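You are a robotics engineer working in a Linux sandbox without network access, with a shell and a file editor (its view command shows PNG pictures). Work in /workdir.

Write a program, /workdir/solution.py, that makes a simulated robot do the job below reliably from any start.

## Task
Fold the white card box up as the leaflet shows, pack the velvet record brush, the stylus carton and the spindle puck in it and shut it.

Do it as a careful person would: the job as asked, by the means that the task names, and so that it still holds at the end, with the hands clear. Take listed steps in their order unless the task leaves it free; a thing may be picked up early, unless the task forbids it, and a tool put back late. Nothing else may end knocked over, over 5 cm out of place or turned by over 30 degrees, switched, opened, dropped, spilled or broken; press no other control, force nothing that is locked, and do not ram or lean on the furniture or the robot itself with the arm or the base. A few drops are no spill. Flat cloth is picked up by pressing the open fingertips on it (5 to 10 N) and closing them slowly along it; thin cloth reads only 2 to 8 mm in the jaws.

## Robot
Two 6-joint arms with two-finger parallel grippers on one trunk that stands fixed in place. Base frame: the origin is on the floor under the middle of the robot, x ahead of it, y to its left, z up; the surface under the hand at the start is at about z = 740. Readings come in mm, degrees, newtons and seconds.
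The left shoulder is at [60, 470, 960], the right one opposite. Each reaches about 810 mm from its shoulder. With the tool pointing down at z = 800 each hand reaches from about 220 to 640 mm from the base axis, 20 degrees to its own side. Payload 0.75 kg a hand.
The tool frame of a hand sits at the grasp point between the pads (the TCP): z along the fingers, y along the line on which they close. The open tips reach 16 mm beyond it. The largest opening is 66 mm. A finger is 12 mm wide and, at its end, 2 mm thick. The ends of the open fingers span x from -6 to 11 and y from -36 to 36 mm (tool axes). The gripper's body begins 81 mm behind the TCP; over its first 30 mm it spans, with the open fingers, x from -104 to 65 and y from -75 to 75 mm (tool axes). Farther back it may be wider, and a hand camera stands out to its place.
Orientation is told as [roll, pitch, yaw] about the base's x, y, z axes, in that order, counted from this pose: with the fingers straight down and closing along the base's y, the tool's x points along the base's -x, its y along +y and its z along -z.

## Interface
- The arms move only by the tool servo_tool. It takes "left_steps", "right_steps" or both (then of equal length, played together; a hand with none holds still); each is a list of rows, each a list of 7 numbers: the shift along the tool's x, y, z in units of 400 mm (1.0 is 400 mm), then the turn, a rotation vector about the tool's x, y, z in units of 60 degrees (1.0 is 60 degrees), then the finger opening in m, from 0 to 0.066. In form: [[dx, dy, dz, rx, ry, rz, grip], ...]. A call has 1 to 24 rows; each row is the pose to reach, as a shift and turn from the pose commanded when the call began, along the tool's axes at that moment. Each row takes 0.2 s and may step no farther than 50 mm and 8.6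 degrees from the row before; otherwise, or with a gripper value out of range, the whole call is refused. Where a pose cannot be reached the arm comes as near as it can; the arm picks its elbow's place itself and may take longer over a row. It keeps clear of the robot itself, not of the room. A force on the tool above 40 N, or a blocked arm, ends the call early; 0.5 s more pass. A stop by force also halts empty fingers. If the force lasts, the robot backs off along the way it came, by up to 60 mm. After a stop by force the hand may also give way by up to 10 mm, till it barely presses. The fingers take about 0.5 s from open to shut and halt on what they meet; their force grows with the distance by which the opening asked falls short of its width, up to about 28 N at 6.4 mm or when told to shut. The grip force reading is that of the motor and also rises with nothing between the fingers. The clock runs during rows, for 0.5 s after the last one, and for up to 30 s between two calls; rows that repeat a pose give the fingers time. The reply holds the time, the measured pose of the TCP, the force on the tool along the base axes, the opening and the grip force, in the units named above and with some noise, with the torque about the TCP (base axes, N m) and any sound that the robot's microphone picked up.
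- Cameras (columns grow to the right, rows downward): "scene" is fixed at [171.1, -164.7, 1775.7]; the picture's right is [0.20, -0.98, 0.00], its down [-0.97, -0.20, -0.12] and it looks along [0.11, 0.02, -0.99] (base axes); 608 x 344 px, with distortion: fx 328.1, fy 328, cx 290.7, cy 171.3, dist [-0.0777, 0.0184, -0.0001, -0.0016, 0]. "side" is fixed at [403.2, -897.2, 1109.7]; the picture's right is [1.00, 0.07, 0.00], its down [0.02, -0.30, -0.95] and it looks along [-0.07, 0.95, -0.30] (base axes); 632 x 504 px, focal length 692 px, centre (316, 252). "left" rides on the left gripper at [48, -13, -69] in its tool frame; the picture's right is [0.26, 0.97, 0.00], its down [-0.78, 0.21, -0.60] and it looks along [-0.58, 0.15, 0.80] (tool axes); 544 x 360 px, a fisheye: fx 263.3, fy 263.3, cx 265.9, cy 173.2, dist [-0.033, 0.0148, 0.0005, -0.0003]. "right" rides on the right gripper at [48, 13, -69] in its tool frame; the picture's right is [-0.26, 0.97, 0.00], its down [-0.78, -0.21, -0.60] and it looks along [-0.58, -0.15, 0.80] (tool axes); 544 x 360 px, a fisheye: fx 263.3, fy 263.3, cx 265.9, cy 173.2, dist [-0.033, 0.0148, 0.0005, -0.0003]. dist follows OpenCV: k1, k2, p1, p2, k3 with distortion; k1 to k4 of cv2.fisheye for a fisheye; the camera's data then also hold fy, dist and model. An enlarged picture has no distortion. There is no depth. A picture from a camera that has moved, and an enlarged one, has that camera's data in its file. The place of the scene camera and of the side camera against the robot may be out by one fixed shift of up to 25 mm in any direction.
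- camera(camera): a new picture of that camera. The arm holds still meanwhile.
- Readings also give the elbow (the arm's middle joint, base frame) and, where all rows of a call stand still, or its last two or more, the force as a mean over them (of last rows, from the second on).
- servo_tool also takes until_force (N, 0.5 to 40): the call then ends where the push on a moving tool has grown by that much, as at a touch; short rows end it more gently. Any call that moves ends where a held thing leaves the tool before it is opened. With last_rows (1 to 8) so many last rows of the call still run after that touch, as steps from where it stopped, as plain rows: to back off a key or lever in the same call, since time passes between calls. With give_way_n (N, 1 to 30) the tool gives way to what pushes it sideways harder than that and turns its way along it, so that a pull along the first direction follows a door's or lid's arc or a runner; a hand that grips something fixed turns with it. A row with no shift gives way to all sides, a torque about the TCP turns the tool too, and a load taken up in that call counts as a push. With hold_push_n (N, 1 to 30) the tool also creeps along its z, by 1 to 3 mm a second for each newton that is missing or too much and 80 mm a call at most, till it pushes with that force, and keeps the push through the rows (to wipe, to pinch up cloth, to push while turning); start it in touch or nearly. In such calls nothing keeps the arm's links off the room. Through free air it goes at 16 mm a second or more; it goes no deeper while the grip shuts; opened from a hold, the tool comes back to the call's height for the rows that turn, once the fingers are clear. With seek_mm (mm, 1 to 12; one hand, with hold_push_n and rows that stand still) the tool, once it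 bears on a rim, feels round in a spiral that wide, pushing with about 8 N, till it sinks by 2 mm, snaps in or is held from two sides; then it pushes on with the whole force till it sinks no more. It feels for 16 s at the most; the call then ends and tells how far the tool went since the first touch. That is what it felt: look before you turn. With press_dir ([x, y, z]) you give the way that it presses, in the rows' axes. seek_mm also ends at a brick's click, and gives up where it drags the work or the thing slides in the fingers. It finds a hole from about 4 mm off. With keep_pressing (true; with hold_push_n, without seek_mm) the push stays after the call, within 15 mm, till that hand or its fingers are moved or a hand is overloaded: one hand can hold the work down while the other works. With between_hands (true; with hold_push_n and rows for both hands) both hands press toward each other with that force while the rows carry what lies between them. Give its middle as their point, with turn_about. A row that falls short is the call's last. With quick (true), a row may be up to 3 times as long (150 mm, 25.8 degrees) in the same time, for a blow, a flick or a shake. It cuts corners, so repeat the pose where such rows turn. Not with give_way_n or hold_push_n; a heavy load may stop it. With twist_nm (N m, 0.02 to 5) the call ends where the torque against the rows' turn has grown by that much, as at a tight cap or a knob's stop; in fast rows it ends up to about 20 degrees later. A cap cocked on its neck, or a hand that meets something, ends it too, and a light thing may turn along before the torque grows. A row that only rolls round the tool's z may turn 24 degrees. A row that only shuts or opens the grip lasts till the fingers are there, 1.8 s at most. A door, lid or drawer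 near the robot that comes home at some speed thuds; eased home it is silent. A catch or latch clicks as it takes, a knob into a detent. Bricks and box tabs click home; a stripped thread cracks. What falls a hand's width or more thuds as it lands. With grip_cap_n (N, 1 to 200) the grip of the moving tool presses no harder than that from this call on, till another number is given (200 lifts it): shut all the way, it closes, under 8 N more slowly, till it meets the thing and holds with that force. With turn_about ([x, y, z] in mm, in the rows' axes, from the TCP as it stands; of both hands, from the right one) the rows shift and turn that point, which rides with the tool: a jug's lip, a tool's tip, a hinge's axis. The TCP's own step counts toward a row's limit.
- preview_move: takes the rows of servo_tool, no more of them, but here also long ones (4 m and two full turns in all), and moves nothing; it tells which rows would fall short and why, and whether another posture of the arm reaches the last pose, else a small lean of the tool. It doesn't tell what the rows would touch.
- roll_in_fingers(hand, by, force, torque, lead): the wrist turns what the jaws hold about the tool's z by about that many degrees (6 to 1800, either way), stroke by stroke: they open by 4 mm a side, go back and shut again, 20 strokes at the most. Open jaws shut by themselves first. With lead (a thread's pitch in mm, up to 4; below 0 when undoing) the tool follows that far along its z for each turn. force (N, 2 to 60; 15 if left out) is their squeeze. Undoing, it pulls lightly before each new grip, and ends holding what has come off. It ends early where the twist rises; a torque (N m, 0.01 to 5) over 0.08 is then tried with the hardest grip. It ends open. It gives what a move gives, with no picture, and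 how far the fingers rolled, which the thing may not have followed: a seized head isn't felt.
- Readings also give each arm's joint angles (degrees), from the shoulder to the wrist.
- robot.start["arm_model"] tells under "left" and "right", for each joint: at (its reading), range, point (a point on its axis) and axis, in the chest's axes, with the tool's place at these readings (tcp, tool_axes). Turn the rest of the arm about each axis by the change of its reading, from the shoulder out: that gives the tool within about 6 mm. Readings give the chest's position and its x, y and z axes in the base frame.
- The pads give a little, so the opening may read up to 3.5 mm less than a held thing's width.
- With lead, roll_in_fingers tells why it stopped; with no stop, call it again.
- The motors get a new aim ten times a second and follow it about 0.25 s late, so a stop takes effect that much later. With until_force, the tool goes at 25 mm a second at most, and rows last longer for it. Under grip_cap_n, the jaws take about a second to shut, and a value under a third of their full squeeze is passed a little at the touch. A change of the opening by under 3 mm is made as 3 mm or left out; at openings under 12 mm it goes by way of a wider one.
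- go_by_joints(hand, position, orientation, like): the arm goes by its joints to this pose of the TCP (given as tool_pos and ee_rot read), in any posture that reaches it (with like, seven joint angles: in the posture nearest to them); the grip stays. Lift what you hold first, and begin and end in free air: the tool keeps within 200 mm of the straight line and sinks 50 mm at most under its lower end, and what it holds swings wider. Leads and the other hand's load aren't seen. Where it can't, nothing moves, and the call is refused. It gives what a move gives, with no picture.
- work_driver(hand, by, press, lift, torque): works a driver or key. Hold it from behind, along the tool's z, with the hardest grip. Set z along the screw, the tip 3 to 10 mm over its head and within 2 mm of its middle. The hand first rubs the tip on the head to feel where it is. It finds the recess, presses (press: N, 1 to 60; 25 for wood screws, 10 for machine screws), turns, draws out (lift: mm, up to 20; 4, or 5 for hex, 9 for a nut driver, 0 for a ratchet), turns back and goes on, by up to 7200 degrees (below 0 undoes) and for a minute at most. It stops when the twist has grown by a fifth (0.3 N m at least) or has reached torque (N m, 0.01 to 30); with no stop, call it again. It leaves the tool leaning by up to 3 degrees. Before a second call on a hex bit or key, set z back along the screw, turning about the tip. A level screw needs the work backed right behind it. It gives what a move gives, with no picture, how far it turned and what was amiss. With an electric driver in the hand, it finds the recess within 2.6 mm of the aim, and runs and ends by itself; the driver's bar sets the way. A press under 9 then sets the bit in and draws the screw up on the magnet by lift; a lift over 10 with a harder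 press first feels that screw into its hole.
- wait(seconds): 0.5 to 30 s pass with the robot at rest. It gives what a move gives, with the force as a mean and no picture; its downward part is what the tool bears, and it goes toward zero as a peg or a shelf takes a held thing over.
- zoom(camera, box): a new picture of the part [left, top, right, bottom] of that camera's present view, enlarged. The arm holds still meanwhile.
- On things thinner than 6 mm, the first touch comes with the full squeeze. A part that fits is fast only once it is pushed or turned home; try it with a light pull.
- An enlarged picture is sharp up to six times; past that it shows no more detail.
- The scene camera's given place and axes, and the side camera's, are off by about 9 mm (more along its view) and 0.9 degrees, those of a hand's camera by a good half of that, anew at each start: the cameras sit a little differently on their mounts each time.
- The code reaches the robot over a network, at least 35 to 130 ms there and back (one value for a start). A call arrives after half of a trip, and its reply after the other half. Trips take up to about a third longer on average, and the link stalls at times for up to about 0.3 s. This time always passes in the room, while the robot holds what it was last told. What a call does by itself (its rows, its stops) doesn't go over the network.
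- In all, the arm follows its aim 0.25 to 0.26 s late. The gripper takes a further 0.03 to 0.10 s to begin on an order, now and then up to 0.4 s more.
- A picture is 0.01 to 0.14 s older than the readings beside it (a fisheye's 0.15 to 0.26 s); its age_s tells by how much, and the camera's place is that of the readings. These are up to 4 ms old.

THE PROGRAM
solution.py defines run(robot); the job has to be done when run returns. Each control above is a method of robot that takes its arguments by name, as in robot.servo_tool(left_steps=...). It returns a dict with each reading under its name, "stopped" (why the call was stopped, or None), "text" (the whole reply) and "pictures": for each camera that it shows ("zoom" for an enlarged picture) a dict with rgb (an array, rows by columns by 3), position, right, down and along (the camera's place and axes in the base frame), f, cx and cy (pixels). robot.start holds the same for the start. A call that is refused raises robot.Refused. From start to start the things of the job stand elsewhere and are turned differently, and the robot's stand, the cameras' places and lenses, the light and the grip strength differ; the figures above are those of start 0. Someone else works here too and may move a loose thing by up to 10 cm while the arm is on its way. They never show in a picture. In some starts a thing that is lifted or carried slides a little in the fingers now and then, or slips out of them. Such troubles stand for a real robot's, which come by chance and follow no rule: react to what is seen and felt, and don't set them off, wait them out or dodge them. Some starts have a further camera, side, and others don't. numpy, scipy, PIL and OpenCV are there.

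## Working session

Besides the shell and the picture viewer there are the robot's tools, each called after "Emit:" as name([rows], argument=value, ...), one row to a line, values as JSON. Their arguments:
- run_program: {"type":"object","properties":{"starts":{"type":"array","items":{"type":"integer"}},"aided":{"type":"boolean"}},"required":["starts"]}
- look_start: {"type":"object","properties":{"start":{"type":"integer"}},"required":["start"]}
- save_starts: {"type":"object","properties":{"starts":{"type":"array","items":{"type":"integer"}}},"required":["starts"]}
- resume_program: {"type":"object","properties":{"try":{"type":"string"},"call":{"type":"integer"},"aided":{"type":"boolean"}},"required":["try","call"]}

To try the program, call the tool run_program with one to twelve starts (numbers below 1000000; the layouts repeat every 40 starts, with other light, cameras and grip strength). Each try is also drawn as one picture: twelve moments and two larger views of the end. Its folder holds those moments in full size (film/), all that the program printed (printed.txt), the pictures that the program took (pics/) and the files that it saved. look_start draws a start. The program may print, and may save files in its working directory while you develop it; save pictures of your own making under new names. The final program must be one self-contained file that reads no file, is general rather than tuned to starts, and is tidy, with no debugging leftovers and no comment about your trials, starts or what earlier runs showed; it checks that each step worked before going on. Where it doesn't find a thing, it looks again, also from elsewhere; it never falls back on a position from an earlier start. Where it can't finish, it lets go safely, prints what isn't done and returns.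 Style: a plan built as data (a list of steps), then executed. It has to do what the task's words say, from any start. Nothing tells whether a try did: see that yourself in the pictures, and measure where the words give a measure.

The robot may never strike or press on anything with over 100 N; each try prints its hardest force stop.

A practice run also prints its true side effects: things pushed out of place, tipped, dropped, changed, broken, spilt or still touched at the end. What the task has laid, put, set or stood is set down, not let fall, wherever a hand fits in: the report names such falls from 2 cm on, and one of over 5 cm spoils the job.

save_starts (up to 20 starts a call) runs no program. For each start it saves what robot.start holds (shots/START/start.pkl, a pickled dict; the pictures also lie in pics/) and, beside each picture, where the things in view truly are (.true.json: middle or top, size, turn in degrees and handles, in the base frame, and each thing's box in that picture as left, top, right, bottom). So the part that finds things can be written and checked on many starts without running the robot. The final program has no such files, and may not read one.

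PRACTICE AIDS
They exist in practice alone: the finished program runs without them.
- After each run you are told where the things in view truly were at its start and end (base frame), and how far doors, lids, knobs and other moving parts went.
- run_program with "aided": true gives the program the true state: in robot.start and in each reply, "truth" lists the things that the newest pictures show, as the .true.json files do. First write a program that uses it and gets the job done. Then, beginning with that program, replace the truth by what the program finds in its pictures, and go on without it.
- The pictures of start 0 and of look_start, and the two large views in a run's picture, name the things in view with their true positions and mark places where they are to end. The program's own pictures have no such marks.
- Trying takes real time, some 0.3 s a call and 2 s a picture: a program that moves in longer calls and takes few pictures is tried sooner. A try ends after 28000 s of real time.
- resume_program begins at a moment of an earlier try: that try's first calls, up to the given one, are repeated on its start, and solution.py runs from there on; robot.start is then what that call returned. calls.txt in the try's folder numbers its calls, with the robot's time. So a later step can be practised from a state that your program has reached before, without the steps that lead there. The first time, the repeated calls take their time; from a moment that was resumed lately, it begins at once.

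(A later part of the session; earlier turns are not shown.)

```bash
cd /workdir && wc -l src/*.py && cat mk.sh
```

```text
    94 src/a_head.py
   395 src/b_arm.py
   155 src/c_box.py
   296 src/d_eye.py
   136 src/e_room.py
   312 src/f_job.py
   184 src/g_items.py
   178 src/h_station.py
   383 src/i_fold.py
   215 src/j_lid.py
    60 src/k_plan.py
  2408 total
#!/bin/bash
# usage: [CP=runs/NNN*/cp_x.pkl] [LAST=5] mk.sh go  -> dev build
cd /workdir; cat src/*.py dev/dbg.py $(for n in "$@"; do echo dev/$n.py; done) > solution.py
echo "LAST=${LAST:-99}; STALE=${STALE:-0}" >> solution.py
if [ -n "$CP" ]; then f=$(ls $CP | tail -1); echo "STATE='$(base64 -w0 $f)'" >> solution.py; python3 -c "import pickle;print('$f call',pickle.load(open('$f','rb'))['n'])"; else echo "STATE=None" >> solution.py; fi
python3 -m py_compile solution.py
```

```bash
cd /workdir && cat src/a_head.py src/b_arm.py
```

```text
"""Folds the white card box, packs the brush, the carton and the puck into it and shuts it.

Lengths are in mm, angles in degrees and forces in newtons. The box frame has its origin on the table
under the middle of the box's floor, x toward the right side wall and y toward the lid.
"""
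import re
from collections import Counter
from contextlib import suppress
from copy import deepcopy
from dataclasses import dataclass, replace
from functools import cached_property
from itertools import islice, product

import cv2
import numpy as np
from scipy.linalg import block_diag
from scipy.spatial.transform import Rotation

HANDS = ("left", "right")
TABLE = 740.0
X, Y, Z = np.eye(3)


class Trouble(Exception):
    """A step that could not be done."""


class NoGrip(Trouble):
    """An item that lies where the fingers cannot take it."""


# ---------------------------------------------------------------- geometry

def unit(v):
    v = np.asarray(v, float)
    return v / (np.linalg.norm(v, axis=-1, keepdims=True) + 1e-12)


def cosd(a):
    return np.cos(np.radians(a))


def sind(a):
    return np.sin(np.radians(a))


def wrap(a, period=360.0):
    return (a + period / 2) % period - period / 2


def Rx(a):
    c, s = cosd(a), sind(a)
    return np.array([[1, 0, 0], [0, c, -s], [0, s, c]])


def Ry(a):
    c, s = cosd(a), sind(a)
    return np.array([[c, 0, s], [0, 1, 0], [-s, 0, c]])


def Rz(a):
    c, s = cosd(a), sind(a)
    return np.array([[c, -s, 0], [s, c, 0], [0, 0, 1]])


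def turn(vector):
    """Rotation matrix of a rotation vector in degrees."""
    return cv2.Rodrigues(np.radians(np.asarray(vector, float)))[0]


def turn_of(R):
    """Rotation vector, in degrees, of a rotation matrix."""
    return np.degrees(Rotation.from_matrix(R).as_rotvec())


@dataclass
class Frame:
    origin: np.ndarray
    axes: np.ndarray

    def __call__(self, *point):
        """Base coordinates of a point, or of an array of points, given in this frame."""
        return np.asarray(point[0] if len(point) == 1 else point, float) @ self.axes.T + self.origin

    def local(self, point):
        return (np.asarray(point, float) - self.origin) @ self.axes

    def child(self, origin, axes):
        return Frame(self(origin), self.axes @ axes)


def on_table(x, y, yaw):
    return Frame(np.array([x, y, TABLE]), Rz(yaw))


# ---------------------------------------------------------------- the arms

SHOULDER = {"left": np.array([60.0, 470, 960]), "right": np.array([60.0, -470, 960])}
JOINT_SIGN = {"left": np.array([-1.0, 1, 1, -1, 1, -1]), "right": np.ones(6)}
UPPER_ARM, FOREARM, WRIST, ELBOW_BEND = 305.9, 300.0, 199.7, 11.2
JOINT_RANGE = np.array([[-175, 175], [-104, 70], [2, 178], [-175, 175], [-105, 126], [-175, 175.0]])
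STIFFNESS = np.array([2.6, 4, 6, 2.7, 2.4, 2])      # N m per degree
DOWN = np.diag([-1.0, 1, -1])                       # the tool at roll, pitch and yaw zero
FLANGE = Ry(90)
TIP = np.array([3.5, 0, 17])                        # middle of the fingers' ends, tool frame
TIP_HALF_WIDTH = 5.0
WIDE = 66.0
REACH = 598.0                                       # of the wrist from the shoulder
MOST_LEAN = 75.5                                    # of the upper arm
PLATE_FRONT, PLATE_BOTTOM, PLATE_TOP = 180.0, 783.0, 833.0      # the plate that carries the arms
HAND_BODY = np.array([(x, side * y, z) for side in (1, -1) for x, y, z in
                      [(20, 75, -81), (-20, 75, -81), (-104, 30, -81), (-125, 30, -130), (68, 30, -62)]], float)


def chain(hand, q):
    """Tool position, tool axes, and a point and the axis of each joint."""
    q = np.asarray(q, float) * JOINT_SIGN[hand]
    shoulder = SHOULDER[hand]
    upper = Rz(q[0]) @ Ry(q[1] + ELBOW_BEND)
    elbow = shoulder + upper[:, 2] * UPPER_ARM
    fore = upper @ Ry(q[2] - ELBOW_BEND - 90)
    wrist = elbow + fore[:, 0] * FOREARM
    rolled = fore @ Rx(q[3])
    bent = rolled @ Ry(q[4])
    R = bent @ Rx(q[5]) @ FLANGE
    points = np.array([shoulder, shoulder, elbow, wrist, wrist, wrist])
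    axes = np.array([Z, upper[:, 1], upper[:, 1], fore[:, 0], rolled[:, 1], bent[:, 0]])
    return wrist + R[:, 2] * WRIST, R, points, axes * JOINT_SIGN[hand][:, None]


def forward(hand, q):
    return Frame(*chain(hand, q)[:2])


def arm_lean(w):
    """How far the upper arm leans forward when the wrist lies at w from the shoulder."""
    d = np.linalg.norm(w, axis=-1)
    return np.degrees(np.arccos(w[..., 2] / d)
                      - np.arccos(np.minimum((UPPER_ARM ** 2 + d * d - FOREARM ** 2) / (2 * UPPER_ARM * d), 1)))


def reach_to_spare(hand, wrist):
    w = wrist - SHOULDER[hand]
    return np.minimum(REACH - np.linalg.norm(w, axis=-1), 3 * (MOST_LEAN - arm_lean(w)))


def inverse(hand, position, R, flipped=False):
    """Joint angles, elbow up, that bring the tool to this pose, or None."""
    w = position - R[:, 2] * WRIST - SHOULDER[hand]
    d = np.linalg.norm(w)
    if not 60 < d < UPPER_ARM + FOREARM - 1:
        return None
    waist, lean = np.degrees(np.arctan2(w[1], w[0])), arm_lean(w)
    bend = 180 - np.degrees(np.arccos((UPPER_ARM ** 2 + FOREARM ** 2 - d * d) / (2 * UPPER_ARM * FOREARM)))
    M = (Rz(waist) @ Ry(lean + bend - 90)).T @ R @ FLANGE.T
    s = -1 if flipped else 1
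    wrist = np.degrees([np.arctan2(s * M[1, 0], -s * M[2, 0]), s * np.arccos(np.clip(M[0, 0], -1, 1)),
                        np.arctan2(s * M[0, 1], s * M[0, 2])])
    return np.r_[waist, lean - ELBOW_BEND, bend + ELBOW_BEND, wrist] * JOINT_SIGN[hand]


def joint_torques(hand, q, point, force):
    """Torques (N m) with which the joints exert a force at a point."""
    _, _, points, axes = chain(hand, q)
    return np.cross(axes, point - points) @ force / 1000


def own_weight(hand, q):
    """Torques (N m) that the arm's weight puts on its joints."""
    _, R, points, axes = chain(hand, q)
    shoulder, elbow, wrist = points[1:4]
    torques = np.zeros(6)
    for at, mass, joints in (((shoulder + elbow) / 2, 0.8, 2), ((elbow + wrist) / 2, 0.7, 3),
                             (wrist + R[:, 2] * 80, 0.9, 6)):
        torques[:joints] -= 9.81e-3 * mass * np.cross(axes, at - points)[:joints, 2]
    return torques


class Slack:
    """How far each soft joint trails its command, by friction and by sag; learnt from free moves."""

    def __init__(self):
        self.terms = np.array([[0.16, 0, 0, 0], [0.55, 0.095, -0.19, 0], [0.25, 0.08, -0.13, 0],
                               [0.2, 0.1, -0.3, 0], [0.26, 0.1, -0.35, 0], [0.18, 0, 0, 0]])
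        spread = np.array([[0.04, 0, 0, 0.03], [0.1, 0.015, 0.02, 0.1], [0.07, 0.015, 0.08, 0.15],
                           [0.03, 0.05, 0.1, 0.03], [0.04, 0.05, 0.1, 0.04], [0.03, 0, 0, 0.02]])
        self.doubt = [np.diag(row ** 2) for row in spread]

    @staticmethod
    def causes(way, weight, load):
        return np.c_[way, way * abs(load), weight, np.ones(6)]

    def __call__(self, way, weight, load):
        return (self.terms * self.causes(way, weight, load)).sum(1)

    def learn(self, joints, way, weight, trail):
        causes = self.causes(way, weight, weight)
        for j in joints:
            gain = self.doubt[j] @ causes[j] / (causes[j] @ self.doubt[j] @ causes[j] + 0.2 ** 2)
            self.terms[j] += gain * np.clip(trail[j] - self.terms[j] @ causes[j], -0.8, 0.8)
            self.doubt[j] -= np.outer(gain, causes[j] @ self.doubt[j])


@dataclass
class Aim:
    """Where a hand is to be.

    point is where the end of one finger (finger: +1 or -1 along the tool's y) or the middle between
    them (0) is to lie, corner which of its corners (+1 or -1 along the tool's x; 0: its middle).
    span is the distance between the fingers, grip the opening asked for, push the force to exert.
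    """
    point: np.ndarray
    axes: np.ndarray
    span: float = 0.0
    finger: float = 0.0
    corner: float = 0.0
    grip: float = None
    push: tuple = (0.0, 0.0, 0.0)

    @property
    def offset(self):
        return TIP + [self.corner * TIP_HALF_WIDTH, self.finger * self.span / 2, 0]

    @property
    def tool(self):
        return Frame(self.point - self.axes @ self.offset, self.axes)

    @property
    def wrist(self):
        return self.tool(0, 0, -WRIST)

    @property
    def opening(self):
        return self.span if self.grip is None else self.grip

    @property
    def hull(self):
        """The outermost points of the hand."""
        tips = [TIP + [0, side * (self.span / 2 + 1.3), 0] for side in (1, -1)]
        return self.tool(np.vstack([tips, HAND_BODY]))

    def gap(self, points):
        """How far the nearest of some points lies outside the hand."""
        x, y, z = self.tool.local(points).T
        y, back = abs(y), TIP[2] - z
        fingers = [-back, back - 98, self.span / 2 - y, 0.9 * (y - self.span / 2 - 1.3 - 0.45 * back),
                   x - np.minimum(8.5 + 0.31 * back, 28), np.maximum(-1.5 - 0.58 * back, -38) - x]
        rail = [98 - back, y - 75, abs(x) - 30]
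        block = [98 - back, y - 45, x - 65, -125 - x]
        camera = [72 - back, y - 35, abs(x - 50) - 22]
        return min(np.max(part, axis=0).min(initial=999) for part in (fingers, rail, block, camera))

    def moved(self, shift, **changes):
        return replace(self, point=self.point + shift, **changes)

    def seen_as(self, other):
        """The same pose, told by the point of the hand that the other aim uses."""
        same = replace(self, finger=other.finger, corner=other.corner)
        return replace(same, point=self.tool(same.offset))

    def toward(self, other, t):
        start = self.seen_as(other)

        def mix(a, b):
            return np.asarray(a) * (1 - t) + np.asarray(b) * t

        return replace(other, point=mix(start.point, other.point), span=mix(self.span, other.span),
                       axes=self.axes @ turn(turn_of(self.axes.T @ other.axes) * t),
                       grip=mix(self.opening, other.opening), push=mix(self.push, other.push))


class Arm:
    """One arm: its readings, its calibration and what it was last told."""

    def __init__(self, hand, reply):
        self.hand = hand
        self.offsets = np.zeros(6)      # true joint angles less the readings
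        self.mount = np.zeros(6)        # shift and turn of the hand's camera from its nominal place
        self.slack = Slack()
        self.bias = np.zeros(6)         # what the slack misses at this place
        self.way = np.zeros(6)          # the way each joint last moved
        self.lead = np.zeros(6)         # how far the command runs ahead to exert a push
        self.adrift = True              # whether the commanded pose is known only roughly
        self.read(reply)
        self.aim, self.goal, self.sent = self.now(), self.q, self.q

    def read(self, reply):
        hand = self.hand
        coarse = np.array(reply[hand + "_joint angles"], float)[[0, 1, 3, 4, 5, 6]]
        R = Rotation.from_euler("xyz", reply[hand + "_ee_rot"], degrees=True).as_matrix() @ DOWN
        fine = inverse(hand, np.array(reply[hand + "_tool_pos"], float), R, coarse[4] < 0)
        self.q = coarse if fine is None or abs(fine - coarse).max() > 2 else fine
        self.force = np.array(reply[hand + "_wrist_force"], float)
        self.opening = reply[hand + "_opening"]
        self.squeeze = reply[hand + "_finger_force"]

    def halted(self):
        """Take it that the robot has told the arm to stay where it is."""
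        weight = own_weight(self.hand, self.q)
        self.sent, self.adrift = self.q + 0.7 * self.slack(np.zeros(6), weight, weight), True

    def rebase(self):
        """Take the measured pose as the aim."""
        self.goal = self.q.copy()
        self.lead, self.way, self.bias = np.zeros((3, 6))
        self.aim = replace(self.now(), grip=self.aim.opening)

    @property
    def tool(self):
        return forward(self.hand, self.q + self.offsets)

    def now(self, like=None):
        """The measured pose as an aim."""
        aim = Aim(self.tool(TIP), self.tool.axes, self.opening)
        return aim if like is None else aim.seen_as(like)

    def bodies(self):
        """The corners of convex bodies that enclose the upper arm, the forearm and the hand."""
        cube = 45 * np.array(list(product((-1, 1), repeat=3)))
        shoulder, elbow, wrist = (joint + cube for joint in chain(self.hand, self.q + self.offsets)[2][1:4])
        return [np.vstack(ends) for ends in ((shoulder, elbow), (elbow, wrist), (wrist, self.now().hull))]

    def solve(self, aim):
        """Joint readings at which the hand is at the aim, or None."""
        q = inverse(self.hand, aim.tool.origin, aim.axes)
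        if q is None:
            return None
        q = q - self.offsets
        return q if ((q > JOINT_RANGE[:, 0] + 4) & (q < JOINT_RANGE[:, 1] - 4)).all() else None

    def command(self, q, aim):
        """Joint angles to ask for so that the soft joints come to rest at q and exert the aim's push."""
        effort = joint_torques(self.hand, q + self.offsets, aim.point, np.asarray(aim.push))
        lead, weight = effort / STIFFNESS, own_weight(self.hand, q)
        self.way = np.clip(self.way + (q + lead - self.goal - self.lead) / 0.12, -1, 1)
        self.goal, self.lead, self.aim = q, lead, aim
        return q + lead + self.slack(self.way, weight, weight - effort) - self.bias

    def adopt(self):
        """Take the place where the hand has come to rest as its aim, and leave the command as it is."""
        self.aim = replace(self.now(self.aim), span=self.aim.span, grip=self.aim.grip, push=self.aim.push)
        self.bias += self.q - self.goal
        self.goal = self.q.copy()

    def line(self, aims, step, swing, start=None):
        """Straight stretches through the aims, as (joint angles, aim) for each row."""
        path, last = [], start or self.aim
        for aim in aims:
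            n = max(np.linalg.norm(aim.point - last.seen_as(aim).point) / step,
                    np.linalg.norm(turn_of(last.axes.T @ aim.axes)) / swing,
                    np.linalg.norm(np.subtract(aim.push, last.push)) / 6, abs(aim.span - last.span) / 14, 1)
            n = int(np.ceil(n - 1e-6))
            path += [last.toward(aim, i / n) for i in range(1, n)] + [aim]
            last = aim
        path = [(self.solve(aim), aim) for aim in path]
        if any(q is None for q, _ in path):
            raise Trouble(f"the {self.hand} hand does not reach {aims[-1].point.round()}")
        return path

    def sweep(self, start, aim):
        """Like line(), but straight in the joints' angles."""
        first, last = self.solve(start), self.solve(aim)
        if first is None or last is None:
            raise Trouble(f"the {self.hand} hand does not reach {aim.point.round()}")
        n = int(np.ceil(max(abs(last - first) @ [1 / 4.5, 1 / 4.5, 1 / 7.5, 1 / 14, 1 / 14, 1 / 14], 1)))
        return [(first + (last - first) * i / n, aim) for i in range(1, n + 1)]

    def lifted(self, aim, height):
        """The aim raised to at least this height, and drawn in as far as the arm's reach asks."""
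        aim = aim.moved(Z * max(height - aim.point[2], 0), push=np.zeros(3))
        shifts = np.arange(150)[:, None] * unit(SHOULDER[self.hand] - aim.wrist)
        return aim.moved(shifts[np.argmax(reach_to_spare(self.hand, aim.wrist + shifts) > -2)])

    def rows(self, path):
        """Commanded joint angles and openings for a path, in steps that a row may take."""
        out, last = [], self.sent
        for q, aim in path:
            q = self.command(q, aim)
            a, b = forward(self.hand, last), forward(self.hand, q)
            n = int(max(np.linalg.norm(b.origin - a.origin) / 42,
                        np.linalg.norm(turn_of(a.axes.T @ b.axes)) / 7.5)) + 1
            out += [(last + (q - last) * i / n, aim.opening) for i in range(1, n + 1)]
            last = q
        return out

    def steps(self, rows):
        """Rows as servo_tool takes them: shifts and turns from the pose last commanded."""
        start, steps = forward(self.hand, self.sent), []
        for self.sent, opening in rows:
            tool = forward(self.hand, self.sent)
            steps.append([*start.local(tool.origin) / 400, *turn_of(start.axes.T @ tool.axes) / 60,
                          np.clip(opening, 0, WIDE) / 1000])
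        return np.array(steps).tolist()


class Arms:
    """Moves the two arms along aims."""

    def __init__(self, robot):
        self.robot = robot
        self.arm = {hand: Arm(hand, robot.start) for hand in HANDS}
        self.heard = ""

    def __getitem__(self, hand):
        return self.arm[hand]

    def take(self, reply):
        self.heard += str(reply.get("heard", ""))
        for arm in self.arm.values():
            arm.read(reply)

    def wait(self, seconds):
        self.take(self.robot.wait(seconds=seconds))

    def anchor(self, hand):
        """Command an absolute pose close by, from which the relative rows can be reckoned."""
        arm = self.arm[hand]
        tool = forward(hand, arm.q)
        position = tool.origin + 4 * unit(SHOULDER[hand] - tool.origin)
        angles = Rotation.from_matrix(tool.axes @ DOWN).as_euler("xyz", degrees=True)
        self.take(self.robot.go_by_joints(hand=hand, position=position.tolist(), orientation=angles.tolist()))
        arm.rebase()
        arm.sent = inverse(hand, position, tool.axes, arm.q[4] < 0)
        arm.adrift = False

    def play(self, paths, rest=1, carrying=False, **options):
        """Run the hands' paths, stretched to the same length, and rest for some rows at their ends.

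        The robot halts both hands when card slips from between the fingers; unless they carry something, they go on.
        """
        count = max(map(len, paths.values()))
        rows = {hand: self.arm[hand].rows([path[i * len(path) // count] for i in range(count)] + path[-1:] * rest)
                for hand, path in paths.items()}
        count, first, halts = max(map(len, rows.values())), 0, 0
        while first < count:
            last = min(first + 24, count)
            steps = {hand + "_steps": self.arm[hand].steps([own[min(i, len(own) - 1)] for i in range(first, last)])
                     for hand, own in rows.items()}
            reply = self.robot.servo_tool(**steps, **options)
            self.take(reply)
            fault = reply["stopped"] or next((key for key in reply if "out of reach" in key), None)
            if not fault:
                first, options = last, {}
                continue
            slip = re.search(r"row (\d+).*left the tool", fault)
            halts += 1
            for hand, arm in self.arm.items():
                if any(arm.aim.push):
                    rows.setdefault(hand, [(arm.sent, arm.aim.opening)])
                arm.halted()
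            if carrying or not slip or halts > 3:
                for arm in self.arm.values():
                    arm.rebase()
                raise Trouble(fault)
            first, options = max(first + int(slip[1]) - 2, 0), {}

    def move(self, hand, *aims, step=25.0, swing=6.0, **options):
        self.play({hand: self.arm[hand].line(aims, step, swing)}, **options)

    def move_both(self, aims, step, **options):
        """Straight moves of the hands, each through its own aims, that begin and end together."""
        self.play({hand: self.arm[hand].line(own, step, 3.0) for hand, own in aims.items()}, **options)

    def stay(self, hand, rows=2, **options):
        arm = self.arm[hand]
        self.play({hand: [(arm.goal, arm.aim)]}, rows - 1, **options)

    def fly(self, hand, path):
        """A long move through free air, from which the joints' slack is learnt."""
        arm = self.arm[hand]
        arm.bias[:] = 0
        before = path[-2][0] if len(path) > 1 else arm.goal
        self.play({hand: path}, 2)
        if not arm.adrift:
            moving = np.flatnonzero(abs(arm.goal - before) > 0.12)
            arm.slack.learn(moving, arm.way, own_weight(hand, arm.q), arm.sent - arm.q)

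    def settle(self, hand):
        """Nudge the joints if the hand has come to rest well off its aim."""
        arm = self.arm[hand]
        for _ in range(2):
            if np.linalg.norm((arm.tool(TIP) - arm.aim.tool(TIP)) * [1, 1, 0.7]) < 2.5:
                return
            error = arm.goal - arm.q
            off = abs(error) > [0.06, 0.06, 0.08, 0.15, 0.15, 0.3]
            arm.bias -= np.where(off, error, 0) * np.where(np.sign(error) != np.sign(arm.way), 0.5, 0.8)
            arm.way = np.where(off, np.sign(error), arm.way)
            self.stay(hand)
```

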